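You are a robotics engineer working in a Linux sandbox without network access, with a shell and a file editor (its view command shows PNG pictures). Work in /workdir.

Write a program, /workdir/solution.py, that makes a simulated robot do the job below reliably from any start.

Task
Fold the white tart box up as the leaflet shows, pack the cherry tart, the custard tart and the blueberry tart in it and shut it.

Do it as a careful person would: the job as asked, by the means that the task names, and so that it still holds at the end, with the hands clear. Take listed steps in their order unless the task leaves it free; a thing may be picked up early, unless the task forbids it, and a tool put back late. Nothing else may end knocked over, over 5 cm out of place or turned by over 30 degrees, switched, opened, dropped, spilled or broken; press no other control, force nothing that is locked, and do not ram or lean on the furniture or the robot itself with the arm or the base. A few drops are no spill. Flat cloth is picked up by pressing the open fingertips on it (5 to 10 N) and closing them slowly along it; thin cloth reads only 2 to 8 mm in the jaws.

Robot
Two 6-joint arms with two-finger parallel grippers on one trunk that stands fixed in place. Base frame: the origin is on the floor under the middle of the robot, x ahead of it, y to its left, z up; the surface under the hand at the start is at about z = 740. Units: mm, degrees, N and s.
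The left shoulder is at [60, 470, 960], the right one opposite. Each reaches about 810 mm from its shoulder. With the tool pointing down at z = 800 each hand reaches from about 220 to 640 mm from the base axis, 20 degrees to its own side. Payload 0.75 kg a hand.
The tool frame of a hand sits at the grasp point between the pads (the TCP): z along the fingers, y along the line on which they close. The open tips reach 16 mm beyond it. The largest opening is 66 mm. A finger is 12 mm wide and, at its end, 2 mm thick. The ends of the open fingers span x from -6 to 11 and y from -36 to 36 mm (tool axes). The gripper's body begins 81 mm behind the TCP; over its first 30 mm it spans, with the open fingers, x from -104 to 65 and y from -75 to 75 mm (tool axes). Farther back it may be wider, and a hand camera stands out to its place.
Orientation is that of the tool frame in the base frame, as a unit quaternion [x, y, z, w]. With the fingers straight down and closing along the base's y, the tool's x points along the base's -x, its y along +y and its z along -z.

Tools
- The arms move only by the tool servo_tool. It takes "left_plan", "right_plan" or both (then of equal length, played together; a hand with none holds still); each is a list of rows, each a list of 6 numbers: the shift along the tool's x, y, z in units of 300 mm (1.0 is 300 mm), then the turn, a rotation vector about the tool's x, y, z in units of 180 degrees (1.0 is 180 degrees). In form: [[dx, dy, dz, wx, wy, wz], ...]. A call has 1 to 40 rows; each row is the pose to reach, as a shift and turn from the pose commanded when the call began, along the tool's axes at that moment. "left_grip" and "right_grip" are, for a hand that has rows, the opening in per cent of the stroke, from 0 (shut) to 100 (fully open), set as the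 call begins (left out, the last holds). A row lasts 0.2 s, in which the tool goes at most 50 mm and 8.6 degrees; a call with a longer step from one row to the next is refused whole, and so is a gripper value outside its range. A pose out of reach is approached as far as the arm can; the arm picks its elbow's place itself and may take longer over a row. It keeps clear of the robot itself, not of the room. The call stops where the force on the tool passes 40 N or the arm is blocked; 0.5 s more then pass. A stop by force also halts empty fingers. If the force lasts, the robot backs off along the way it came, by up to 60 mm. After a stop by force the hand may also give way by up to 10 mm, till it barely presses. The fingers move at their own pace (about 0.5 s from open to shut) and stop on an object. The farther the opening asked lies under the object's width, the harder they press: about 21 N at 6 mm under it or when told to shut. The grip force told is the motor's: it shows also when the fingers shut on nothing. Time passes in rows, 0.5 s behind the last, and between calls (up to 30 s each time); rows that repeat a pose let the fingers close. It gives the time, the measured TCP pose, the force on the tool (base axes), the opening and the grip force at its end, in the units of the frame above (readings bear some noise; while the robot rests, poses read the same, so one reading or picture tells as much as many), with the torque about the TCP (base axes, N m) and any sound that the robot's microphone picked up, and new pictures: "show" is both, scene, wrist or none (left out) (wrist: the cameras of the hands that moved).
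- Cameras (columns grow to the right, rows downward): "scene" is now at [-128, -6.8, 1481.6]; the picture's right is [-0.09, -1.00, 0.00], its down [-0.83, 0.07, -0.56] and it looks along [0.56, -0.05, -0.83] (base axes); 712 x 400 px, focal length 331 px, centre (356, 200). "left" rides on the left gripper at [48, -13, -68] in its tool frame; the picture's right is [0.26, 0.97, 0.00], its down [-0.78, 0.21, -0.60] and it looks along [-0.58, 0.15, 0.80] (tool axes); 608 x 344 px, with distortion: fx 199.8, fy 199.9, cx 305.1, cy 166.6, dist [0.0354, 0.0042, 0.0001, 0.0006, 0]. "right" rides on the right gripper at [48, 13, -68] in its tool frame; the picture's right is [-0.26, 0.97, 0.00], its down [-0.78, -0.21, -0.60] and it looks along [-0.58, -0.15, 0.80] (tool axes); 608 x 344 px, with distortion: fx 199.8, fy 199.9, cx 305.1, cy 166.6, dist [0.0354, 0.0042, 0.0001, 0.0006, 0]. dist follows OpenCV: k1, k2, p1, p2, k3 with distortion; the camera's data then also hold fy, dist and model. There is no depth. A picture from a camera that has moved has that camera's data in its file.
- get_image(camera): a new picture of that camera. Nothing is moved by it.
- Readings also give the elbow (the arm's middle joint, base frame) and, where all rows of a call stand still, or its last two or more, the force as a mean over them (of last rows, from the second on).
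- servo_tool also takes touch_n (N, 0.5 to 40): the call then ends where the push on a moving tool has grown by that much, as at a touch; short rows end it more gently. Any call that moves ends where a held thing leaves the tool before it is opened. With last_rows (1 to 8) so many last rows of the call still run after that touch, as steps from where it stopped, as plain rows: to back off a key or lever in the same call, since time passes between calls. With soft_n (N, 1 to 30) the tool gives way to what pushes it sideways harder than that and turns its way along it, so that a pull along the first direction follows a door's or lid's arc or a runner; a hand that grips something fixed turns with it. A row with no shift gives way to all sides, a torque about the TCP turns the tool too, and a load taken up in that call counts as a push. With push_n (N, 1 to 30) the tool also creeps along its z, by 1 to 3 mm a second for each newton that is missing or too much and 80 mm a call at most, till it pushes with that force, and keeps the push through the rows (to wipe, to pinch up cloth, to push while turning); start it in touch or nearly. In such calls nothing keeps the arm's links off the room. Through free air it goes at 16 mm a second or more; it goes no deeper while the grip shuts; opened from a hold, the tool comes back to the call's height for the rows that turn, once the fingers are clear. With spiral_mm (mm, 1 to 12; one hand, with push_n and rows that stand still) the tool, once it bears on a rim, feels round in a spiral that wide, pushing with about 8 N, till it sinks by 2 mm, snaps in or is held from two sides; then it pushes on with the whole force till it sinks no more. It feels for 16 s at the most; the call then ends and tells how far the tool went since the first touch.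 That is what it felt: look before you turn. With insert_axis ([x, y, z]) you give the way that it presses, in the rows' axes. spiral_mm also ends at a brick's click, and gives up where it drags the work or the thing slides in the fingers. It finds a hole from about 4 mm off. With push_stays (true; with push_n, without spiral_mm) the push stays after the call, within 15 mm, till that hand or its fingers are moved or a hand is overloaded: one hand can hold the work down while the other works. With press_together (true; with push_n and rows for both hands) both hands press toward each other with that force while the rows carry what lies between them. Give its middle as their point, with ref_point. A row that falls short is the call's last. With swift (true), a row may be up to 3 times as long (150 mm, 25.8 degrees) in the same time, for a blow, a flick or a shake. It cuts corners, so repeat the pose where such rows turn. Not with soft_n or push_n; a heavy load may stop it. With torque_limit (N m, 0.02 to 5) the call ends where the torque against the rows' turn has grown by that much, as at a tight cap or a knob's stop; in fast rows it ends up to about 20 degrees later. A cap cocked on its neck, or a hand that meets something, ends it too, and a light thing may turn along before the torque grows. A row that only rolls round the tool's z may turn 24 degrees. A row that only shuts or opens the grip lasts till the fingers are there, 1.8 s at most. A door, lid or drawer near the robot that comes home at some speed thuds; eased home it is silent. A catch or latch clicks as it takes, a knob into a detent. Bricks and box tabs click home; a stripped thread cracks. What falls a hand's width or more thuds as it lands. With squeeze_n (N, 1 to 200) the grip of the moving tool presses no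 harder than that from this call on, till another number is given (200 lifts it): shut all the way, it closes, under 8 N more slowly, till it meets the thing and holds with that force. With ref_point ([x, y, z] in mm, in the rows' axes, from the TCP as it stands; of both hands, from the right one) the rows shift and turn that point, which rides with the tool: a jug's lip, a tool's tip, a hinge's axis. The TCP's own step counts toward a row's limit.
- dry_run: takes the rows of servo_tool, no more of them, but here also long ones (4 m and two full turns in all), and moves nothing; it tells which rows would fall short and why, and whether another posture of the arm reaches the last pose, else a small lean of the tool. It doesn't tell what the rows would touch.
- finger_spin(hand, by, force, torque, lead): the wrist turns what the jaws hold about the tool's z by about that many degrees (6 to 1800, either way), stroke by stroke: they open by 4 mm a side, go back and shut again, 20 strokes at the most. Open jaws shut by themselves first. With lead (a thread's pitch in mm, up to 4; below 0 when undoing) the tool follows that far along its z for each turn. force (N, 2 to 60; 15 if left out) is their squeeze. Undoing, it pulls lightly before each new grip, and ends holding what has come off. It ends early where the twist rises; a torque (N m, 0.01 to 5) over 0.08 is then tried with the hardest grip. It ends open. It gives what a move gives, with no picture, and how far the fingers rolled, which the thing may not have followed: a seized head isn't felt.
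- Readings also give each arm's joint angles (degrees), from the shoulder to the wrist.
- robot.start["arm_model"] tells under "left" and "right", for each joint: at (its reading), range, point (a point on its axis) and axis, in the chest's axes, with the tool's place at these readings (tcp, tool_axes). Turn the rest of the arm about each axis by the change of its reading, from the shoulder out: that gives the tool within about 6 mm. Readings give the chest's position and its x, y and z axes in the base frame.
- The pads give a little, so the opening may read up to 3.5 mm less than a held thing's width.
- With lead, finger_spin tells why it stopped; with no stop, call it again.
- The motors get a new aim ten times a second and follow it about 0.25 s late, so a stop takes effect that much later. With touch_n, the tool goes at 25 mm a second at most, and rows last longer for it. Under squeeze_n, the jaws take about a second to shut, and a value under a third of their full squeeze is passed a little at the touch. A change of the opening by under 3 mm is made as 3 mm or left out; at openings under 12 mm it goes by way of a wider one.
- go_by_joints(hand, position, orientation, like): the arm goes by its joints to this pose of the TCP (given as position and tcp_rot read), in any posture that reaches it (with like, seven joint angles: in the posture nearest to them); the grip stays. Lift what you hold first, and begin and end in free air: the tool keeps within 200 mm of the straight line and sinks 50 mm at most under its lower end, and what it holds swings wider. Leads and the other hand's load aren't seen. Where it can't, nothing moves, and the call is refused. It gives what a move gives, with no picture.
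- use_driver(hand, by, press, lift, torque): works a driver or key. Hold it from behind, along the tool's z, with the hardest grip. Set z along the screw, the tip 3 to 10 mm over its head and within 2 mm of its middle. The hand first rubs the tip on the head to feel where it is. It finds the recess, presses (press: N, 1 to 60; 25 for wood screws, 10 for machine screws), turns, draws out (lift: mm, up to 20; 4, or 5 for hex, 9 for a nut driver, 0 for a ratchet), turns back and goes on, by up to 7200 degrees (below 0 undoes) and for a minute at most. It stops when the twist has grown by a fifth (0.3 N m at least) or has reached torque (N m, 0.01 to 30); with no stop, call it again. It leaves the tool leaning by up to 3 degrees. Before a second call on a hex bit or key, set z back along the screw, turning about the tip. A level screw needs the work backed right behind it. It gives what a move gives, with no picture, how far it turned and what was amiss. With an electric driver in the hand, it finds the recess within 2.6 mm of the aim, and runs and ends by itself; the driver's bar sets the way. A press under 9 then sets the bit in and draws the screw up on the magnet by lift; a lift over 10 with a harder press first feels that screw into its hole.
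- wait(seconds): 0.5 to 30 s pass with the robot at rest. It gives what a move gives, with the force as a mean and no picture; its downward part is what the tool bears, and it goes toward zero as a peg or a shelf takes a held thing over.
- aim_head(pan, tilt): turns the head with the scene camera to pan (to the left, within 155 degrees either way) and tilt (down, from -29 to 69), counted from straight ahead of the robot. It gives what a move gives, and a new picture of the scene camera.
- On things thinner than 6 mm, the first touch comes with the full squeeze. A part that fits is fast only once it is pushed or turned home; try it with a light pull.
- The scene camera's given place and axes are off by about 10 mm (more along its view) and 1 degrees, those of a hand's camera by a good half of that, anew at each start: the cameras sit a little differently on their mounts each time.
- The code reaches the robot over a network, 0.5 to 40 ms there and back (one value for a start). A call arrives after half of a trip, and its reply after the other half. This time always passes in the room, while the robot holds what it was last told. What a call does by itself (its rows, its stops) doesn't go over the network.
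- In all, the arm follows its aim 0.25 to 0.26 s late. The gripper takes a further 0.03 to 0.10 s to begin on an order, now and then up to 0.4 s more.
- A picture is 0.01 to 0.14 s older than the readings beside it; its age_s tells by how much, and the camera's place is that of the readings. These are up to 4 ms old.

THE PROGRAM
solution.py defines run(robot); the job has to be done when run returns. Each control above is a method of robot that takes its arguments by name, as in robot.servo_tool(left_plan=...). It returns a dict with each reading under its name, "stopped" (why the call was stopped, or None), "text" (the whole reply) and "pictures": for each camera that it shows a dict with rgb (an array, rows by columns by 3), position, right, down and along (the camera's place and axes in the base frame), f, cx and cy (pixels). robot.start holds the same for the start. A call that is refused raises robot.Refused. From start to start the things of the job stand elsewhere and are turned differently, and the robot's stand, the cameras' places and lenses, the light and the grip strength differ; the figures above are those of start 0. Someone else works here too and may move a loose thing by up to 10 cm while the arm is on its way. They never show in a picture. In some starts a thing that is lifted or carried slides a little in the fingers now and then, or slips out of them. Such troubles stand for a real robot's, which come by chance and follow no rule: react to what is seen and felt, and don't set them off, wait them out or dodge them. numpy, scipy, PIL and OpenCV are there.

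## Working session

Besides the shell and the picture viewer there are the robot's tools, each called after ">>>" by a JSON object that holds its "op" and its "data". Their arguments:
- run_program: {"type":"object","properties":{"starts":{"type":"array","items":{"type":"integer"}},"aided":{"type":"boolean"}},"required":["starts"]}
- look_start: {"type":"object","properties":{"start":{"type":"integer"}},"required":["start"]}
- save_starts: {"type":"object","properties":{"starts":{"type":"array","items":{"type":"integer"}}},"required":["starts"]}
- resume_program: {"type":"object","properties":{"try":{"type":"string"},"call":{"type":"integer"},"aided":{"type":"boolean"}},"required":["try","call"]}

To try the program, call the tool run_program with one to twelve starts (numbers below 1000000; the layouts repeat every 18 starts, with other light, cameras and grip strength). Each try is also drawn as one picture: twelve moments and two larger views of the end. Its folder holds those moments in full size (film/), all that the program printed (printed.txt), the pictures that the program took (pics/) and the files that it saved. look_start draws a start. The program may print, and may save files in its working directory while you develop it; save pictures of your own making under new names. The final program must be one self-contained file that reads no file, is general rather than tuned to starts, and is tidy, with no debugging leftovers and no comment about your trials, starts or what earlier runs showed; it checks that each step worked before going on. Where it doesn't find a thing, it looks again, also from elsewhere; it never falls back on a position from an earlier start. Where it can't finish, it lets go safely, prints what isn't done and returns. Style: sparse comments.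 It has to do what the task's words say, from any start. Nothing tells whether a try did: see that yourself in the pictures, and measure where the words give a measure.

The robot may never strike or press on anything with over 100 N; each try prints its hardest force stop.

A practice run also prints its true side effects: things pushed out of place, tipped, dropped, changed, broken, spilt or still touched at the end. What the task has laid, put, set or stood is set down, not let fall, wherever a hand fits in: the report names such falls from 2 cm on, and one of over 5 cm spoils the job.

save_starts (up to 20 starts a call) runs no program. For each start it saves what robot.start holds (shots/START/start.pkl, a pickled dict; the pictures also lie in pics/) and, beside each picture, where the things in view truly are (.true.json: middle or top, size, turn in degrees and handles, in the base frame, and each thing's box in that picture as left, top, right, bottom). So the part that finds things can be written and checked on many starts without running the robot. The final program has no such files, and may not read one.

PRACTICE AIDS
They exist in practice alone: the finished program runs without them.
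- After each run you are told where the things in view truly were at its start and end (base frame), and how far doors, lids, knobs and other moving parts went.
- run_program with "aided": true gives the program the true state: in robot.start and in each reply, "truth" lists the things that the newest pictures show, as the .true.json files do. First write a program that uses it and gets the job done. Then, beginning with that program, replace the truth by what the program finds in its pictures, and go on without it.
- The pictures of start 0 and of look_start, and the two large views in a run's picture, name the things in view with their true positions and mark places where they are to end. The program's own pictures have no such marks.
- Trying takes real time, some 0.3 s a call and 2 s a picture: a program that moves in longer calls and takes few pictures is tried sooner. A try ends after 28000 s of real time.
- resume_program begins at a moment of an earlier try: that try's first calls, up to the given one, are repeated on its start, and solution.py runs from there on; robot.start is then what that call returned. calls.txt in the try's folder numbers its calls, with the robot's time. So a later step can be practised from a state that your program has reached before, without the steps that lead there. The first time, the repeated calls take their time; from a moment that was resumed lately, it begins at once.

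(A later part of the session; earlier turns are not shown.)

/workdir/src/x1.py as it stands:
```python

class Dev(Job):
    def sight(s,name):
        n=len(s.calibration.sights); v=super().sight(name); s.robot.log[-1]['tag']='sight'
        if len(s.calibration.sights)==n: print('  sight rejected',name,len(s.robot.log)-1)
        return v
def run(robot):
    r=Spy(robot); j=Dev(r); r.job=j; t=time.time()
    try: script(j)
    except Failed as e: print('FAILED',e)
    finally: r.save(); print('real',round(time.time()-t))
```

>>> {"op": "run_program", "data": {"starts": [8,16,11,3], "aided": true}}

```text
start 8: the program ran to its end; ended at 190 s after 97 calls; force stops 0; side effects: none; picture: runs/059_start8/film.png
truly, at the start (base frame, mm): white tart box middle [397.0, 5.0, 741.0], turned -4.0 degrees; cherry tart middle [278.0, -252.0, 751.0], turned 103.0 degrees; white tart box inside top [397.0, 6.0, 743.0], turned -4.0 degrees; custard tart middle [487.0, -296.0, 751.0], turned 114.0 degrees; blueberry tart middle [589.0, -265.0, 751.0], turned 117.0 degrees; white tart box left side middle [286.0, 12.0, 741.0], turned to -0.0 degrees (shut 90.0, open 0.0); white tart box left back ear middle [294.0, 127.0, 741.0], turned to 0.0 degrees (shut 90.0, open 0.0); white tart box left front ear middle [279.0, -103.0, 741.0], turned to -0.0 degrees (shut 90.0, open 0.0); white tart box back wall middle [404.0, 120.0, 741.0], turned to -0.0 degrees (shut 90.0, open 0.0); white tart box inner wall middle [385.0, -170.0, 741.0], turned to -0.0 degrees (shut 90.0, open 0.0); white tart box front wall middle [389.0, -111.0, 741.0], turned to -0.0 degrees (shut 90.0, open 0.0); white tart box wall top middle [387.0, -141.0, 741.0], turned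 to -0.0 degrees (shut 90.0, open 0.0); white tart box left lid wing middle [312.0, 240.0, 741.0], turned to 0.0 degrees (shut 90.0, open 0.0); white tart box right side middle [507.0, -3.0, 741.0], turned to -0.0 degrees (shut 90.0, open 0.0); white tart box lid middle [411.0, 230.0, 741.0], turned to 0.0 degrees (shut 90.0, open 0.0); white tart box right back ear middle [514.0, 112.0, 741.0], turned to 0.0 degrees (shut 90.0, open 0.0)
truly, at the end (base frame, mm): white tart box middle [397.0, 5.0, 741.0], turned -4.0 degrees; cherry tart middle [278.0, -252.0, 751.0], turned 103.0 degrees; white tart box inside top [397.0, 6.0, 743.0], turned -4.0 degrees; custard tart middle [487.0, -296.0, 751.0], turned 114.0 degrees; blueberry tart middle [589.0, -265.0, 751.0], turned 117.0 degrees; white tart box lid flap middle [418.0, 336.0, 741.0], turned to 0.0 degrees (shut 90.0, open 0.0); white tart box left lid wing middle [312.0, 240.0, 741.0], turned to 0.0 degrees (shut 90.0, open 0.0); white tart box lid middle [411.0, 230.0, 741.0], turned to 0.0 degrees (shut 90.0, open 0.0); white tart box inner wall middle [385.0, -170.0, 741.0], turned to -0.0 degrees (shut 90.0, open 0.0); white tart box right lid wing middle [512.0, 227.0, 741.0], turned to 0.0 degrees (shut 90.0, open 0.0); white tart box left back ear middle [294.0, 127.0, 741.0], turned to 0.0 degrees (shut 90.0, open 0.0); white tart box wall top middle [387.0, -141.0, 741.0], turned to -0.0 degrees (shut 90.0, open 0.0); white tart box back wall middle [404.0, 120.0, 741.0], turned to -0.0 degrees (shut 90.0, open 0.0); white tart box left front ear middle [279.0, -103.0, 741.0], turned to -0.0 degrees (shut 90.0, open 0.0); white tart box front wall middle [389.0, -111.0, 741.0], turned to -0.0 degrees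 (shut 90.0, open 0.0); white tart box right front ear middle [499.0, -118.0, 741.0], turned to -0.0 degrees (shut 90.0, open 0.0)
truly, parts that move: white tart box left side turns from 90 (shut) to 0 (open) degrees: -0 at the start, -0 to -0 on the way, -0 at the end; white tart box left back ear turns from 90 (shut) to 0 (open) degrees: 0 at the start, 0 to 0 on the way, 0 at the end; white tart box left front ear turns from 90 (shut) to 0 (open) degrees: -0 at the start, -0 to -0 on the way, -0 at the end; white tart box back wall turns from 90 (shut) to 0 (open) degrees: -0 at the start, -0 to -0 on the way, -0 at the end; white tart box inner wall turns from 90 (shut) to 0 (open) degrees: -0 at the start, -0 to -0 on the way, -0 at the end; white tart box front wall turns from 90 (shut) to 0 (open) degrees: -0 at the start, -0 to -0 on the way, -0 at the end; white tart box wall top turns from 90 (shut) to 0 (open) degrees: -0 at the start, -0 to -0 on the way, -0 at the end; white tart box left lid wing turns from 90 (shut) to 0 (open) degrees: 0 at the start, 0 to 0 on the way, 0 at the end
found (401.8 6.5 -93.7) 
  sight rejected right 44
survey (393.3 5.9 -93.8)  true (396.7 4.7 -93.6) 
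left [1.14, -0.08, 0.43, -3.44, 0.26, -0.44, 0.0, -0.0, -0.06, 0.21, 0.16, 0.01, -2.16, -0.75, 2.27, -0.24, 0.08, 0.15]
right [-0.97, 0.23, 0.16, 2.55, 1.47, -1.02, 0.0, -0.0, -0.08, -0.2, -0.0, 0.03, -2.84, 3.52, 3.69, 0.0, -0.66, -0.51]
survey (393.1 5.9 -93.8)  true (396.7 4.7 -93.6) 
left [1.15, -0.04, 0.45, -3.41, 0.27, -0.5, 0.0, 0.0, -0.07, 0.26, 0.15, 0.03, -2.17, -0.65, 2.11, -0.25, 0.09, 0.15]
right [-0.99, 0.22, 0.16, 2.59, 1.43, -0.95, 0.0, 0.0, -0.07, -0.3, 0.0, 0.05, -2.72, 3.87, 3.4, 0.01, -0.69, -0.53]
{'custard': array([-3.5,  1.3]), 'cherry': array([-3.7,  1.8]), 'blueberry': array([-3.3,  1.6])}
real 189

start 16: the program ran to its end; ended at 61 s after 24 calls; force stops 0; side effects: none; picture: runs/059_start16/film.png
truly, at the start (base frame, mm): white tart box middle [363.0, 350.0, 741.0], turned 70.0 degrees; cherry tart middle [478.0, 130.0, 751.0], turned -104.0 degrees; white tart box inside top [362.0, 350.0, 743.0], turned 70.0 degrees; custard tart middle [562.0, -8.0, 751.0], turned 80.0 degrees; blueberry tart middle [368.0, 55.0, 751.0], turned 75.0 degrees; white tart box right side middle [401.0, 454.0, 741.0], turned to -0.0 degrees (shut 90.0, open 0.0); leaflet middle [573.0, 525.0, 873.0], turned -34.0 degrees; white tart box right front ear middle [509.0, 414.0, 741.0], turned to -0.0 degrees (shut 90.0, open 0.0); white tart box front wall middle [472.0, 310.0, 741.0], turned to -0.0 degrees (shut 90.0, open 0.0); white tart box wall top middle [500.0, 300.0, 741.0], turned to -0.0 degrees (shut 90.0, open 0.0); white tart box right back ear middle [293.0, 493.0, 741.0], turned to 0.0 degrees (shut 90.0, open 0.0); white tart box back wall middle [255.0, 390.0, 741.0], turned to -0.0 degrees (shut 90.0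, open 0.0); white tart box inner wall middle [528.0, 290.0, 741.0], turned to -0.0 degrees (shut 90.0, open 0.0); white tart box left side middle [325.0, 246.0, 741.0], turned to -0.0 degrees (shut 90.0, open 0.0); white tart box left front ear middle [433.0, 207.0, 741.0], turned to -0.0 degrees (shut 90.0, open 0.0); white tart box left back ear middle [217.0, 286.0, 741.0], turned to 0.0 degrees (shut 90.0, open 0.0)
truly, at the end (base frame, mm): white tart box middle [363.0, 350.0, 741.0], turned 70.0 degrees; cherry tart middle [478.0, 130.0, 751.0], turned -104.0 degrees; white tart box inside top [362.0, 350.0, 743.0], turned 70.0 degrees; custard tart middle [562.0, -8.0, 751.0], turned 80.0 degrees; blueberry tart middle [368.0, 55.0, 751.0], turned 75.0 degrees; white tart box lid middle [151.0, 428.0, 741.0], turned to 0.0 degrees (shut 90.0, open 0.0); white tart box left back ear middle [217.0, 286.0, 741.0], turned to 0.0 degrees (shut 90.0, open 0.0); white tart box back wall middle [255.0, 390.0, 741.0], turned to -0.0 degrees (shut 90.0, open 0.0); white tart box right lid wing middle [182.0, 523.0, 741.0], turned to 0.0 degrees (shut 90.0, open 0.0); white tart box right back ear middle [293.0, 493.0, 741.0], turned to 0.0 degrees (shut 90.0, open 0.0); white tart box left side middle [325.0, 246.0, 741.0], turned to -0.0 degrees (shut 90.0, open 0.0); white tart box right side middle [401.0, 454.0, 741.0], turned to -0.0 degrees (shut 90.0, open 0.0); white tart box left front ear middle [433.0, 207.0, 741.0], turned to -0.0 degrees (shut 90.0, open 0.0); white tart box front wall middle [472.0, 310.0, 741.0], turned to -0.0 degrees (shut 90.0, open 0.0); white tart box wall top middle [500.0, 300.0, 741.0], turned to -0.0 degrees (shut 90.0, open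 0.0); white tart box right front ear middle [509.0, 414.0, 741.0], turned to -0.0 degrees (shut 90.0, open 0.0)
truly, parts that move: white tart box right side turns from 90 (shut) to 0 (open) degrees: -0 at the start, -0 to -0 on the way, -0 at the end; white tart box right front ear turns from 90 (shut) to 0 (open) degrees: -0 at the start, -0 to -0 on the way, -0 at the end; white tart box front wall turns from 90 (shut) to 0 (open) degrees: -0 at the start, -0 to -0 on the way, -0 at the end; white tart box wall top turns from 90 (shut) to 0 (open) degrees: -0 at the start, -0 to -0 on the way, -0 at the end; white tart box right back ear turns from 90 (shut) to 0 (open) degrees: 0 at the start, 0 to 0 on the way, 0 at the end; white tart box back wall turns from 90 (shut) to 0 (open) degrees: -0 at the start, -0 to -0 on the way, -0 at the end; white tart box inner wall turns from 90 (shut) to 0 (open) degrees: -0 at the start, -0 to -0 on the way, -0 at the end; white tart box left side turns from 90 (shut) to 0 (open) degrees: -0 at the start, -0 to -0 on the way, -0 at the end
found (358.3 350.4 -20.4) 
  NOTE 24 left hand out of reach, approached as far as the arm can: row 30 (row 30: the arm would meet the robot's body; short by 6.0 mm and 5.0 degrees)
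FAILED the left hand was stopped (out of reach)
real 59

start 11: the program ran to its end; ended at 187 s after 93 calls; force stops 0; side effects: none; picture: runs/059_start11/film.png
truly, at the start (base frame, mm): white tart box middle [302.0, 188.0, 741.0], turned 64.0 degrees; cherry tart middle [466.0, -59.0, 751.0], turned -46.0 degrees; white tart box inside top [300.0, 189.0, 743.0], turned 64.0 degrees; custard tart middle [563.0, -215.0, 751.0], turned -103.0 degrees; blueberry tart middle [591.0, 178.0, 751.0], turned -136.0 degrees; white tart box right side middle [350.0, 288.0, 741.0], turned to -0.0 degrees (shut 90.0, open 0.0); white tart box right front ear middle [454.0, 237.0, 741.0], turned to -0.0 degrees (shut 90.0, open 0.0); white tart box front wall middle [406.0, 138.0, 741.0], turned to -0.0 degrees (shut 90.0, open 0.0); white tart box wall top middle [433.0, 125.0, 741.0], turned to -0.0 degrees (shut 90.0, open 0.0); white tart box inner wall middle [460.0, 112.0, 741.0], turned to -0.0 degrees (shut 90.0, open 0.0); white tart box right back ear middle [246.0, 338.0, 741.0], turned to 0.0 degrees (shut 90.0, open 0.0); white tart box back wall middle [198.0, 238.0, 741.0], turned to -0.0 degrees (shut 90.0, open 0.0); leaflet middle [630.0, 384.0, 873.0], turned -44.0 degrees; white tart box left side middle [254.0, 88.0, 741.0], turned to -0.0 degrees (shut 90.0, open 0.0); white tart box left front ear middle [357.0, 39.0, 741.0], turned to -0.0 degrees (shut 90.0, open 0.0)
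truly, at the end (base frame, mm): white tart box middle [302.0, 188.0, 741.0], turned 64.0 degrees; cherry tart middle [466.0, -59.0, 751.0], turned -46.0 degrees; white tart box inside top [300.0, 189.0, 743.0], turned 64.0 degrees; custard tart middle [563.0, -215.0, 751.0], turned -103.0 degrees; blueberry tart middle [591.0, 178.0, 751.0], turned -136.0 degrees; white tart box right back ear middle [246.0, 338.0, 741.0], turned to 0.0 degrees (shut 90.0, open 0.0); white tart box right side middle [350.0, 288.0, 741.0], turned to -0.0 degrees (shut 90.0, open 0.0); white tart box right lid wing middle [139.0, 378.0, 741.0], turned to 0.0 degrees (shut 90.0, open 0.0); white tart box back wall middle [198.0, 238.0, 741.0], turned to -0.0 degrees (shut 90.0, open 0.0); white tart box right front ear middle [454.0, 237.0, 741.0], turned to -0.0 degrees (shut 90.0, open 0.0); white tart box lid middle [98.0, 287.0, 741.0], turned to 0.0 degrees (shut 90.0, open 0.0); leaflet middle [630.0, 384.0, 873.0], turned -44.0 degrees; white tart box front wall middle [406.0, 138.0, 741.0], turned to -0.0 degrees (shut 90.0, open 0.0); white tart box left back ear middle [150.0, 139.0, 741.0], turned to 0.0 degrees (shut 90.0, open 0.0); white tart box wall top middle [433.0, 125.0, 741.0], turned to -0.0 degrees (shut 90.0, open 0.0); white tart box left lid wing middle [51.0, 198.0, 741.0], turned to 0.0 degrees (shut 90.0, open 0.0)
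truly, parts that move: white tart box right side turns from 90 (shut) to 0 (open) degrees: -0 at the start, -0 to -0 on the way, -0 at the end; white tart box right front ear turns from 90 (shut) to 0 (open) degrees: -0 at the start, -0 to -0 on the way, -0 at the end; white tart box front wall turns from 90 (shut) to 0 (open) degrees: -0 at the start, -0 to -0 on the way, -0 at the end; white tart box wall top turns from 90 (shut) to 0 (open) degrees: -0 at the start, -0 to -0 on the way, -0 at the end; white tart box inner wall turns from 90 (shut) to 0 (open) degrees: -0 at the start, -0 to -0 on the way, -0 at the end; white tart box right back ear turns from 90 (shut) to 0 (open) degrees: 0 at the start, 0 to 0 on the way, 0 at the end; white tart box back wall turns from 90 (shut) to 0 (open) degrees: -0 at the start, -0 to -0 on the way, -0 at the end; white tart box left side turns from 90 (shut) to 0 (open) degrees: -0 at the start, -0 to -0 on the way, -0 at the end
found (293.7 208.3 -24.9) 
survey (303.7 188.1 -25.8)  true (301.8 188.0 -25.8) 
left [0.04, -0.08, 0.12, -0.77, -0.48, -3.56, -0.0, 0.02, 0.0, -0.1, -0.01, 0.01, -0.54, -3.84, 0.98, 0.1, -0.41, -0.02]
right [-0.04, 0.28, -0.19, 0.05, 0.24, 0.41, -0.0, -0.02, -0.02, 0.1, 0.02, -0.0, 1.85, -2.18, -8.91, 0.08, -0.22, -0.17]
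survey (303.8 187.8 -25.8)  true (301.8 188.1 -25.8) 
left [0.07, -0.04, 0.07, -0.79, -0.48, -3.61, 0.0, 0.01, 0.02, -0.09, 0.07, 0.01, -0.74, -4.09, 1.01, 0.1, -0.39, 0.01]
right [-0.09, 0.01, -0.21, 0.08, 0.24, 0.41, -0.0, 0.01, -0.01, 0.13, -0.02, 0.0, 2.0, -2.33, -9.11, 0.07, -0.23, -0.18]
{'custard': array([1.9, 1.7]), 'cherry': array([1.9, 0.3]), 'blueberry': array([ 1.3, -0.2])}
real 190

start 3: the program ran to its end; ended at 219 s after 96 calls; force stops 0; side effects: none; picture: runs/059_start3/film.png
truly, at the start (base frame, mm): white tart box middle [462.0, 34.0, 741.0], turned -17.0 degrees; cherry tart middle [267.0, -274.0, 751.0], turned -86.0 degrees; white tart box inside top [463.0, 36.0, 743.0], turned -17.0 degrees; custard tart middle [369.0, -310.0, 751.0], turned -54.0 degrees; blueberry tart middle [545.0, -369.0, 751.0], turned -43.0 degrees; white tart box left side middle [356.0, 66.0, 741.0], turned to -0.0 degrees (shut 90.0, open 0.0); white tart box left front ear middle [323.0, -44.0, 741.0], turned to -0.0 degrees (shut 90.0, open 0.0); white tart box front wall middle [428.0, -77.0, 741.0], turned to -0.0 degrees (shut 90.0, open 0.0); white tart box wall top middle [420.0, -105.0, 741.0], turned to -0.0 degrees (shut 90.0, open 0.0); white tart box left back ear middle [390.0, 176.0, 741.0], turned to 0.0 degrees (shut 90.0, open 0.0); white tart box inner wall middle [411.0, -134.0, 741.0], turned to -0.0 degrees (shut 90.0, open 0.0); white tart box back wall middle [496.0, 145.0, 741.0], turned to -0.0 degrees (shut 90.0, open 0.0); white tart box right side middle [568.0, 2.0, 741.0], turned to -0.0 degrees (shut 90.0, open 0.0); white tart box right front ear middle [534.0, -108.0, 741.0], turned to -0.0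 degrees (shut 90.0, open 0.0); white tart box right back ear middle [601.0, 112.0, 741.0], turned to 0.0 degrees (shut 90.0, open 0.0); white tart box left lid wing middle [433.0, 283.0, 741.0], turned to 0.0 degrees (shut 90.0, open 0.0)
truly, at the end (base frame, mm): white tart box middle [462.0, 34.0, 741.0], turned -17.0 degrees; cherry tart middle [267.0, -274.0, 751.0], turned -86.0 degrees; white tart box inside top [463.0, 36.0, 743.0], turned -17.0 degrees; custard tart middle [369.0, -310.0, 751.0], turned -54.0 degrees; blueberry tart middle [545.0, -369.0, 751.0], turned -43.0 degrees; white tart box left lid wing middle [433.0, 283.0, 741.0], turned to 0.0 degrees (shut 90.0, open 0.0); white tart box lid flap middle [559.0, 352.0, 741.0], turned to 0.0 degrees (shut 90.0, open 0.0); white tart box left back ear middle [390.0, 176.0, 741.0], turned to 0.0 degrees (shut 90.0, open 0.0); white tart box lid middle [528.0, 250.0, 741.0], turned to 0.0 degrees (shut 90.0, open 0.0); white tart box inner wall middle [411.0, -134.0, 741.0], turned to -0.0 degrees (shut 90.0, open 0.0); white tart box wall top middle [420.0, -105.0, 741.0], turned to -0.0 degrees (shut 90.0, open 0.0); white tart box back wall middle [496.0, 145.0, 741.0], turned to -0.0 degrees (shut 90.0, open 0.0); white tart box left side middle [356.0, 66.0, 741.0], turned to -0.0 degrees (shut 90.0, open 0.0); white tart box front wall middle [428.0, -77.0, 741.0], turned to -0.0 degrees (shut 90.0, open 0.0); white tart box right lid wing middle [625.0, 224.0, 741.0], turned to 0.0 degrees (shut 90.0, open 0.0)
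truly, parts that move: white tart box left side turns from 90 (shut) to 0 (open) degrees: -0 at the start, -0 to -0 on the way, -0 at the end; white tart box left front ear turns from 90 (shut) to 0 (open) degrees: -0 at the start, -0 to -0 on the way, -0 at the end; white tart box front wall turns from 90 (shut) to 0 (open) degrees: -0 at the start, -0 to -0 on the way, -0 at the end; white tart box wall top turns from 90 (shut) to 0 (open) degrees: -0 at the start, -0 to -0 on the way, -0 at the end; white tart box left back ear turns from 90 (shut) to 0 (open) degrees: 0 at the start, 0 to 0 on the way, 0 at the end; white tart box inner wall turns from 90 (shut) to 0 (open) degrees: -0 at the start, -0 to -0 on the way, -0 at the end; white tart box back wall turns from 90 (shut) to 0 (open) degrees: -0 at the start, -0 to -0 on the way, -0 at the end; white tart box right side turns from 90 (shut) to 0 (open) degrees: -0 at the start, -0 to -0 on the way, -0 at the end
found (473.0 47.9 -106.6) 
survey (461.2 33.2 -106.7)  true (462.1 33.9 -106.9) 
left [0.62, 0.16, -0.59, -2.12, -0.23, 1.31, -0.0, -0.01, 0.2, -0.07, 0.12, 0.02, -0.53, -1.58, -9.84, -0.53, 0.04, -0.06]
right [1.84, 0.09, -0.06, -4.98, -0.58, 0.72, -0.0, 0.01, 0.03, -0.01, 0.1, -0.0, 0.72, 0.44, -7.33, 0.74, -0.61, -0.41]
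survey (461.3 33.0 -106.6)  true (462.1 33.9 -106.9) 
left [0.61, 0.13, -0.56, -2.08, -0.25, 1.27, 0.0, -0.0, 0.2, -0.01, 0.13, 0.05, -0.49, -1.78, -9.96, -0.58, 0.02, -0.07]
right [1.86, 0.31, 0.1, -4.98, -0.51, 0.67, 0.0, -0.0, -0.05, 0.01, 0.08, 0.01, 0.72, 0.34, -7.98, 0.69, -0.6, -0.41]
{'custard': array([0. , 0.4]), 'cherry': array([-0.3, -0.3]), 'blueberry': array([0.9, 0.1])}
real 212
```

```bash
cd /workdir && ls -la . src old work && wc -l src/*.py old/*.py && cat work/mk.sh
```

```text
.:
total 96
drwxr-xr-x  9 agent agent  4096 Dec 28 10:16 .
drwxr-xr-x 22 root  root   4096 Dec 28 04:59 ..
drwxr-xr-x  2 agent agent  4096 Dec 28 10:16 old
drwxr-xr-x  2 agent agent  4096 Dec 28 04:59 pics
drwxr-xr-x 63 agent agent  4096 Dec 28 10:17 runs
drwxr-xr-x 20 agent agent  4096 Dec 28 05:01 shots
-rw-r--r--  1 agent agent 49586 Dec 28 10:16 solution.py
drwxr-xr-x  2 agent agent  4096 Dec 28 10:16 src
drwxr-xr-x  3 agent agent  4096 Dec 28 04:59 start0
drwxr-xr-x  2 agent agent  4096 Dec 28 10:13 work

old:
total 36
drwxr-xr-x 2 agent agent  4096 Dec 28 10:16 .
drwxr-xr-x 9 agent agent  4096 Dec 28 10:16 ..
-rw-r--r-- 1 agent agent 22479 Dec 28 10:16 d_job_v1.py
-rw-r--r-- 1 agent agent  3634 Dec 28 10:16 x1_v1.py

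src:
total 76
drwxr-xr-x 2 agent agent  4096 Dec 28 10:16 .
drwxr-xr-x 9 agent agent  4096 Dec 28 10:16 ..
-rw-r--r-- 1 agent agent 14162 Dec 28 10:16 a_base.py
-rw-r--r-- 1 agent agent  3604 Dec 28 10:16 b_box.py
-rw-r--r-- 1 agent agent 17178 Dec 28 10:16 c_see.py
-rw-r--r-- 1 agent agent 11061 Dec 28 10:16 d_plan.py
-rw-r--r-- 1 agent agent  2663 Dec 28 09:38 dev.py
-rw-r--r-- 1 agent agent    24 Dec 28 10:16 e_job.py
-rw-r--r-- 1 agent agent   469 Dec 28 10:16 s.py
-rw-r--r-- 1 agent agent   425 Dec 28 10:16 x1.py

work:
total 14056
drwxr-xr-x 2 agent agent    4096 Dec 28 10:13 .
drwxr-xr-x 9 agent agent    4096 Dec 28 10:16 ..
-rw-r--r-- 1 agent agent 1627916 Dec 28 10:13 a.png
-rw-r--r-- 1 agent agent 2198424 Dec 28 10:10 b.png
-rw-r--r-- 1 agent agent 1347843 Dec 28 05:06 c.png
-rw-r--r-- 1 agent agent    3968 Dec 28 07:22 clear.py
-rw-r--r-- 1 agent agent    1326 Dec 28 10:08 col.py
-rw-r--r-- 1 agent agent    2547 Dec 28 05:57 e1.py
-rw-r--r-- 1 agent agent     270 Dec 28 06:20 fake.py
-rw-r--r-- 1 agent agent  115727 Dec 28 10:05 feas.pkl
-rw-r--r-- 1 agent agent    3126 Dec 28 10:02 feas.py
-rw-r--r-- 1 agent agent    5918 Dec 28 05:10 fit5.pkl
-rw-r--r-- 1 agent agent    5442 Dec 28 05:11 fit5b.pkl
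-rw-r--r-- 1 agent agent    1158 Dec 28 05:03 geo.py
-rw-r--r-- 1 agent agent    1254 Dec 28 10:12 hd.py
-rw-r--r-- 1 agent agent     679 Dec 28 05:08 kin.py
-rw-r--r-- 1 agent agent    3754 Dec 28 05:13 lib0.py
-rw-r--r-- 1 agent agent   10849 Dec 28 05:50 lib1.py
-rw-r--r-- 1 agent agent 2648255 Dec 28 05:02 m0.png
-rw-r--r-- 1 agent agent 2540121 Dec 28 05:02 m1.png
-rw-r--r-- 1 agent agent 2736245 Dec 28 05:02 m2.png
-rw-r--r-- 1 agent agent    1475 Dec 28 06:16 map.py
-rw-r--r-- 1 agent agent     128 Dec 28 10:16 mk.sh
-rw-r--r-- 1 agent agent     540 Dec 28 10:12 p1.py
-rw-r--r-- 1 agent agent    1082 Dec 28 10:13 p2.py
-rw-r--r-- 1 agent agent 1011057 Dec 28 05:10 rect.png
-rw-r--r-- 1 agent agent     984 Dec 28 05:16 show.py
-rw-r--r-- 1 agent agent    1244 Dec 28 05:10 t1.py
-rw-r--r-- 1 agent agent    4530 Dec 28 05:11 t2.py
-rw-r--r-- 1 agent agent    1591 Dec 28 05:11 t3.py
-rw-r--r-- 1 agent agent     598 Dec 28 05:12 t4.py
-rw-r--r-- 1 agent agent    1001 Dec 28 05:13 t5.py
-rw-r--r-- 1 agent agent    1139 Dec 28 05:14 t6.py
-rw-r--r-- 1 agent agent    1755 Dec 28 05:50 t7.py
-rw-r--r-- 1 agent agent    1237 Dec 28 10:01 tab.py
-rw-r--r-- 1 agent agent     949 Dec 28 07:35 tr.py
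-rw-r--r-- 1 agent agent    3270 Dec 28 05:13 vis0.py
-rw-r--r-- 1 agent agent    2830 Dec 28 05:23 vis1.py
-rw-r--r-- 1 agent agent     802 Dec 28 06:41 zoom.py
  380 src/a_base.py
   86 src/b_box.py
  335 src/c_see.py
  230 src/d_plan.py
   40 src/dev.py
    1 src/e_job.py
    8 src/s.py
   11 src/x1.py
  440 old/d_job_v1.py
   63 old/x1_v1.py
 1594 total
cd /workdir; cat src/a_base.py src/b_box.py src/c_see.py src/d_plan.py src/e_job.py src/dev.py src/x1.py src/s.py > solution.py
```

```bash
cd /workdir && cat src/a_base.py
```

```text
import cv2
import numpy as np
from scipy.ndimage import map_coordinates
from scipy.optimize import least_squares
from scipy.spatial.transform import Rotation

rad, deg, norm = np.radians, np.degrees, np.linalg.norm
TABLE = 740.
SIGN = {'left': -1, 'right': 1}
OTHER = {'left': 'right', 'right': 'left'}
TIP = np.array([2.5, 0, 15.5])


class Failed(Exception):
    pass


# ---------------------------------------------------------------- poses

def unit(v):
    return np.asarray(v, float) / norm(v)


def cos(a):
    return np.cos(rad(a))


def sin(a):
    return np.sin(rad(a))


def rx(a):
    return np.array([[1, 0, 0], [0, cos(a), -sin(a)], [0, sin(a), cos(a)]])


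def ry(a):
    return np.array([[cos(a), 0, sin(a)], [0, 1, 0], [-sin(a), 0, cos(a)]])


def rz(a):
    return np.array([[cos(a), -sin(a), 0], [sin(a), cos(a), 0], [0, 0, 1]])


def rotv(v):
    return cv2.Rodrigues(rad(np.asarray(v, float)))[0]


def logr(R):
    return deg(Rotation.from_matrix(R).as_rotvec())


def pose(R=np.eye(3), p=(0, 0, 0)):
    T = np.eye(4)
    T[:3, :3], T[:3, 3] = R, p
    return T


def shift(*d):
    return pose(p=d)


def inv(T):
    return pose(T[:3, :3].T, -T[:3, :3].T @ T[:3, 3])


def tf(T, P):
    return np.asarray(P, float) @ T[:3, :3].T + T[:3, 3]


def place(R, p, at=TIP):
    """The pose with orientation R whose point `at` lies at p."""
    return pose(R, np.asarray(p, float) - R @ np.asarray(at, float))


def blend(A, B, t, at=TIP):
    R = A[:3, :3] @ rotv(logr(A[:3, :3].T @ B[:3, :3]) * t)
    return place(R, tf(A, at) * (1 - t) + tf(B, at) * t, at)


def apart(A, B, at=TIP):
    return norm(tf(A, at) - tf(B, at)), norm(logr(A[:3, :3].T @ B[:3, :3]))


def flat_pose(x, y, yaw):
    return pose(rz(yaw), [x, y, TABLE])


def yaw_of(T):
    return deg(np.arctan2(T[1, 0], T[0, 0]))


def wrap(a):
    return (a + 180) % 360 - 180


DOWN = ry(180)


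# ---------------------------------------------------------------- arms

Q_MIN = np.array([-175, -104, 2, -175, -105, -175])
Q_MAX = np.array([175, 70, 178, 175, 126, 175])
STIFFNESS = np.array([.75, 3.5, 3.6, .8, 1.9, .2])  # N m per degree


def shoulder(hand):
    return np.array([60, -470. * SIGN[hand], 960])


def chain(hand, q):
    """Tool pose, and a point and the axis of each joint."""
    s, p0 = SIGN[hand], shoulder(hand)
    R1 = rz(s * q[0])
    R2 = R1 @ ry(q[1])
    R3 = R2 @ ry(q[2])
    R4 = R3 @ rz(s * q[3])
    R5 = R4 @ ry(q[4])
    R6 = R5 @ rz(s * q[5])
    p1 = p0 + R2 @ [59.55, 0, 300]
    p2 = p1 + R3[:, 2] * 300
    axes = np.array([[0, 0, s], R1[:, 1], R2[:, 1], s * R3[:, 2], R4[:, 1], s * R5[:, 2]])
    return pose(R6, p2 + R6[:, 2] * 199.8), np.array([p0, p0, p1, p2, p2, p2]), axes


def fk(hand, q):
    return chain(hand, q)[0]


def ik(hand, T):
    s = SIGN[hand]
    w = T[:3, 3] - T[:3, 2] * 199.8 - shoulder(hand)
    upper, kink = np.hypot(59.55, 300), np.arctan2(59.55, 300)
    c = (w @ w - upper ** 2 - 300 ** 2) / (600 * upper)
    if abs(c) > 1:
        return None
    bend = np.arccos(c)
    rise = np.arctan2(np.hypot(w[0], w[1]), w[2]) - np.arctan2(300 * np.sin(bend), upper + 300 * c)
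    q1, q2, q3 = deg([np.arctan2(w[1], w[0]), rise - kink, bend + kink])
    M = (rz(q1) @ ry(q2 + q3)).T @ T[:3, :3]
    q4, q5, q6 = deg([np.arctan2(M[1, 2], M[0, 2]), np.arccos(np.clip(M[2, 2], -1, 1)),
                      np.arctan2(M[2, 1], -M[2, 0])])
    return np.array([s * q1, q2, q3, s * q4, q5, s * q6])


def joint_margin(hand, T):
    q = ik(hand, T)
    return -99 if q is None else min((q - Q_MIN).min(), (Q_MAX - q).min())


def gravity_torque(hand, q):
    T, P, A = chain(hand, q)
    masses = ((P[0] + P[2]) / 2, .8, 1), ((P[2] + P[3]) / 2, .8, 2), (tf(T, [-8, 0, -130]), .9, 5)
    return sum(m * (np.arange(6) <= last) * (A * np.cross(p - P, [0, 0, -.00981])).sum(1)
               for p, m, last in masses)


def read_pose(reply, hand):
    return pose(Rotation.from_quat(reply[hand + '_tcp_rot']).as_matrix(), reply[hand + '_position'])


class Arm:
    """One arm: where it truly is, and what to command so that it gets to a goal."""

    def __init__(self, hand):
        self.hand = hand
        self.cal = np.zeros(18)  # joint offsets, sag per N m, camera mount
        # A joint trails its command by a constant, by its weight, and by friction.
        self.lag = np.c_[np.zeros(6), [0, .05, 0, 0, 0, 0], [.15, .5, .45, .15, .4, .25], [0, .04, .04, 0, 0, 0]]
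        spread = ([.05, 0, .1, 0], [.2, .05, .2, .03], [.2, .08, .2, .05], [.1, .3, .1, 0], [.1, .3, .2, 0],
                  [.1, 0, .1, 0])
        self.lag_cov = np.array([np.diag(np.square(s)) for s in spread])
        self.sense = np.zeros(6)
        self.load, self.press, self.trim = np.zeros(6), 0, 0
        self.command = self.goal = None

    def read(self, reply):
        self.q = np.delete(reply[self.hand + '_joint angles'], 2).astype(float)
        told = read_pose(reply, self.hand)
        for _ in range(2):
            T, P, A = chain(self.hand, self.q)
            J = np.r_[np.cross(A, T[:3, 3] - P).T, A.T * 100]
            miss = np.r_[told[:3, 3] - T[:3, 3], 100 * rad(logr(told[:3, :3] @ T[:3, :3].T))]
            self.q += deg(np.linalg.solve(J.T @ J + np.eye(6) * 100, J.T @ miss))
        self.width, self.grip_force = reply[self.hand + '_gripper_width'], reply[self.hand + '_finger_force']
        self.force = np.array(reply.get(self.hand + '_mean force', reply[self.hand + '_force']))

    def error(self, q, cal=None):
        cal = self.cal if cal is None else cal
        return cal[:6] + cal[6:12] * gravity_torque(self.hand, q)

    @property
    def pose(self):
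        return fk(self.hand, self.q + self.error(self.q))

    def solve(self, T):
        q = ik(self.hand, T)
        if q is None:
            raise Failed('a pose is out of reach')
        return q - self.error(q)

    def lag_terms(self, q):
        G = gravity_torque(self.hand, q)
        return np.c_[np.ones(6), G, -self.sense, -self.sense * abs(G)]

    def give(self, q, load):
        """How far the joints yield to a force (load[:3]) exerted at a tool point (load[3:])."""
        T, P, A = chain(self.hand, q)
        return np.cross(A, tf(T, load[3:]) - P) @ load[:3] / 1000 / STIFFNESS

    def downward(self, q, strain):
        """The downward force that a strain of the joints amounts to."""
        T, P, A = chain(self.hand, q)
        J = np.r_[np.cross(A, T[:3, 3] - P).T / 1000, A.T * .1]
        return -np.linalg.solve(J @ J.T + np.eye(6) * 1e-4, J @ (strain * STIFFNESS))[2]

    def commands(self, path, load, free):
        """Poses to command along a path, and the joints that end up sliding."""
        pressing = load[:3].any()
        loaded = pressing or self.load[:3].any()
        last = self.q if free else self.solve(self.goal)
        run, out = np.zeros(6), []
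        for i, T in enumerate(path):
            q = self.solve(T)
            step, last, t = q - last, q, (i + 1) / len(path)
            self.sense = np.clip(self.sense * (.5 if pressing else .8) + step / (.1 if loaded else .07), -1, 1)
            run = np.where(run * step > 0, run + step, step)
            lag = self.lag_terms(q) * self.lag
            give = self.give(q, self.load) * (1 - t) + self.give(q, load) * t
            if pressing:
                # What is added against friction must neither lift the hand off nor trip the force stop.
                press, added = self.downward(q, give), -self.downward(q, lag[:, 2:].sum(1))
                excess = added - np.clip(added, -.15 * press, max(0, min(.25 * press, 27 - press)))
                give += self.give(q, np.r_[0, 0, excess, load[3:]])
            out.append(fk(self.hand, q - lag.sum(1) + give))
        self.goal, self.load = path[-1], load
        lesson = abs(run) > .6, self.lag_terms(q), q - lag.sum(1)
        if not pressing:
            # Left on, what is added against friction would make the joints creep past the goal.
            out += [out[-1], fk(self.hand, q - lag[:, :2].sum(1))]
            self.sense = np.zeros(6)
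        return out, lesson

    def learn(self, sliding, terms, commanded):
        seen = self.q - commanded
        for j in np.flatnonzero(sliding):
            P, h = self.lag_cov[j], terms[j]
            gain = P @ h / (h @ P @ h + .01)
            self.lag[j] += gain * np.clip(seen[j] - h @ self.lag[j], -.6, .6)
            P += np.diag([.0005, 0, .0005, 0]) - np.outer(gain, h @ P)


class Stopped(Failed):
    pass


def divide(start, path, step, turn, at=TIP, least=1):
    out = []
    for T in path:
        far, angle = apart(start, T, at)
        n = int(max(least, np.ceil(far / step - 1e-6), np.ceil(angle / turn - 1e-6)))
        out += [blend(start, T, (i + 1) / n, at) for i in range(n)]
        start = T
    return out


class Mover:
    def __init__(self, robot):
        self.robot = robot
        self.arm = {hand: Arm(hand) for hand in SIGN}
        self.take(robot.start)

    def take(self, reply):
        self.reply = reply
        for arm in self.arm.values():
            arm.read(reply)
        return reply

    def anchor(self, hand):
        """Make the commanded pose known by commanding the present one."""
        arm = self.arm[hand]
        T = fk(hand, arm.q)
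        self.take(self.robot.go_by_joints(hand=hand, position=T[:3, 3].tolist(),
                                          orientation=Rotation.from_matrix(T[:3, :3]).as_quat().tolist(),
                                          like=np.insert(arm.q, 2, 0).tolist()))
        arm.command, arm.goal, arm.load = T, arm.pose, np.zeros(6)

    def go(self, hand, *path, step=25, turn=6, rows=1, hold=0, free=True, grip=None, press=None, at=TIP,
           push=(0, 0), carrying=False, **options):
        """Lead the hand through true poses; press is a downward force at the tool point `at`."""
        arm = self.arm[hand]
        if press and arm.press:
            felt = norm(arm.force)
            arm.trim = .8 * arm.trim + np.clip(felt, .85 * arm.press, 30) - felt
            arm.trim = np.clip(arm.trim, -.6 * press, .3 * press)
        elif press is not None:
            arm.trim = 0
        if press is not None:
            arm.press = press
        load = arm.load if press is None else np.r_[push, -press - arm.trim, at]
        free = free and not load[:3].any() and not arm.load[:3].any()
        if press:
            rows = max(rows, int(abs(arm.solve(path[-1]) - arm.solve(arm.goal)).max() / 5 / len(path)))
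        commands, lesson = arm.commands(divide(arm.goal, path, step, turn, least=rows), load, free)
        plan = divide(arm.command, commands, 48, 8.3, at=(0, 0, 0)) + commands[-1:] * hold
        if grip is not None:
            options[hand + '_grip'] = float(np.clip(grip / .66, 0, 100))
        while plan:
            part, plan = plan[:40], plan[40:]
            steps = [inv(arm.command) @ T for T in part]
            options[hand + '_plan'] = [(D[:3, 3] / 300).tolist() + (logr(D[:3, :3]) / 180).tolist() for D in steps]
            reply = self.take(self.robot.servo_tool(**options))
            arm.command = read_pose(reply, hand) if reply['stopped'] else part[-1]
            if reply['stopped']:
                other = self.arm[OTHER[hand]]
                other.command = read_pose(reply, other.hand)
                if other.press:
                    self.go(other.hand, other.goal)
            if 'left the tool' in (reply['stopped'] or '') and not carrying:
                nearest = np.argmin([sum(apart(arm.command, T)) for T in part])
                plan = divide(arm.command, part[nearest:] + plan, 48, 8.3, at=(0, 0, 0))
            elif reply['stopped'] or 'out of reach' in reply['text']:
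                arm.command, arm.goal, arm.load, arm.press = read_pose(reply, hand), arm.pose, np.zeros(6), 0
                raise Stopped('the %s hand was stopped (%s)' % (hand, reply['stopped'] or 'out of reach'))
        if free and norm(arm.force) < 4:
            arm.learn(*lesson)

    def miss(self, hand, at=TIP):
        arm = self.arm[hand]
        return tf(arm.pose, at) - tf(arm.goal, at)

    def settle(self, hand, tolerance=.8):
        for _ in range(3):
            if norm(self.miss(hand)) > tolerance:
                self.go(hand, self.arm[hand].goal)

    def insist(self, hand, at=TIP, limit=12, tolerance=1.):
        """Push on until a tool point is where it should be, against what resists it."""
        arm = self.arm[hand]
        goal, extra = arm.goal, np.zeros(3)
        for _ in range(4):
            miss = tf(goal, at) - tf(arm.pose, at)
            if norm(miss) < tolerance or norm(extra) > limit - .1:
                break
            extra += miss
            extra *= min(1, limit / norm(extra))
            self.go(hand, shift(*extra) @ goal, free=False, rows=2)

    def rise(self, hand, height, **options):
        T = self.arm[hand].goal
        self.go(hand, shift(0, 0, max(0, TABLE + height - tf(T, TIP)[2])) @ T, **options)


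# ---------------------------------------------------------------- clearance

def hand_blocks(hand, width):
    """The gripper as blocks (low corner, high corner) in the tool frame."""
    w, y = width / 2, 13 * SIGN[hand]
    blocks = [[(-37, -75, -108), (17, 75, -78)], [(-40, -35, -215), (30, 35, -108)],
              [(17, y - 22, -110), (65, y + 22, -66)], [(-118, -25, -145), (-37, 25, -95)]]
    for back, front, half, thick in ((0, 15.5, 7, 5), (-16, 0, 13, 11), (-36, -16, 20, 18), (-78, -36, 28, 26)):
        blocks += [[(-half, w, back), (half, w + thick, front)], [(-half, -w - thick, back), (half, -w, front)]]
    return np.array(blocks, float)


GRID = np.stack(np.meshgrid(*[[0, .5, 1]] * 3), -1).reshape(-1, 1, 3)
DECK = np.array([[(-400, -605, 0), (185, 605, 833)]], float)


def block_points(blocks):
    return (blocks[:, 0] + GRID * (blocks[:, 1] - blocks[:, 0])).reshape(-1, 3)


def block_gap(blocks, points):
    outside = np.maximum(blocks[:, None, 0] - points, points - blocks[:, None, 1])
    return (norm(np.maximum(outside, 0), axis=-1) + np.minimum(outside.max(-1), 0)).min()


def forearm(hand, T):
    _, P, _ = chain(hand, ik(hand, T))
    return np.linspace(P[2], P[3], 8)
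```

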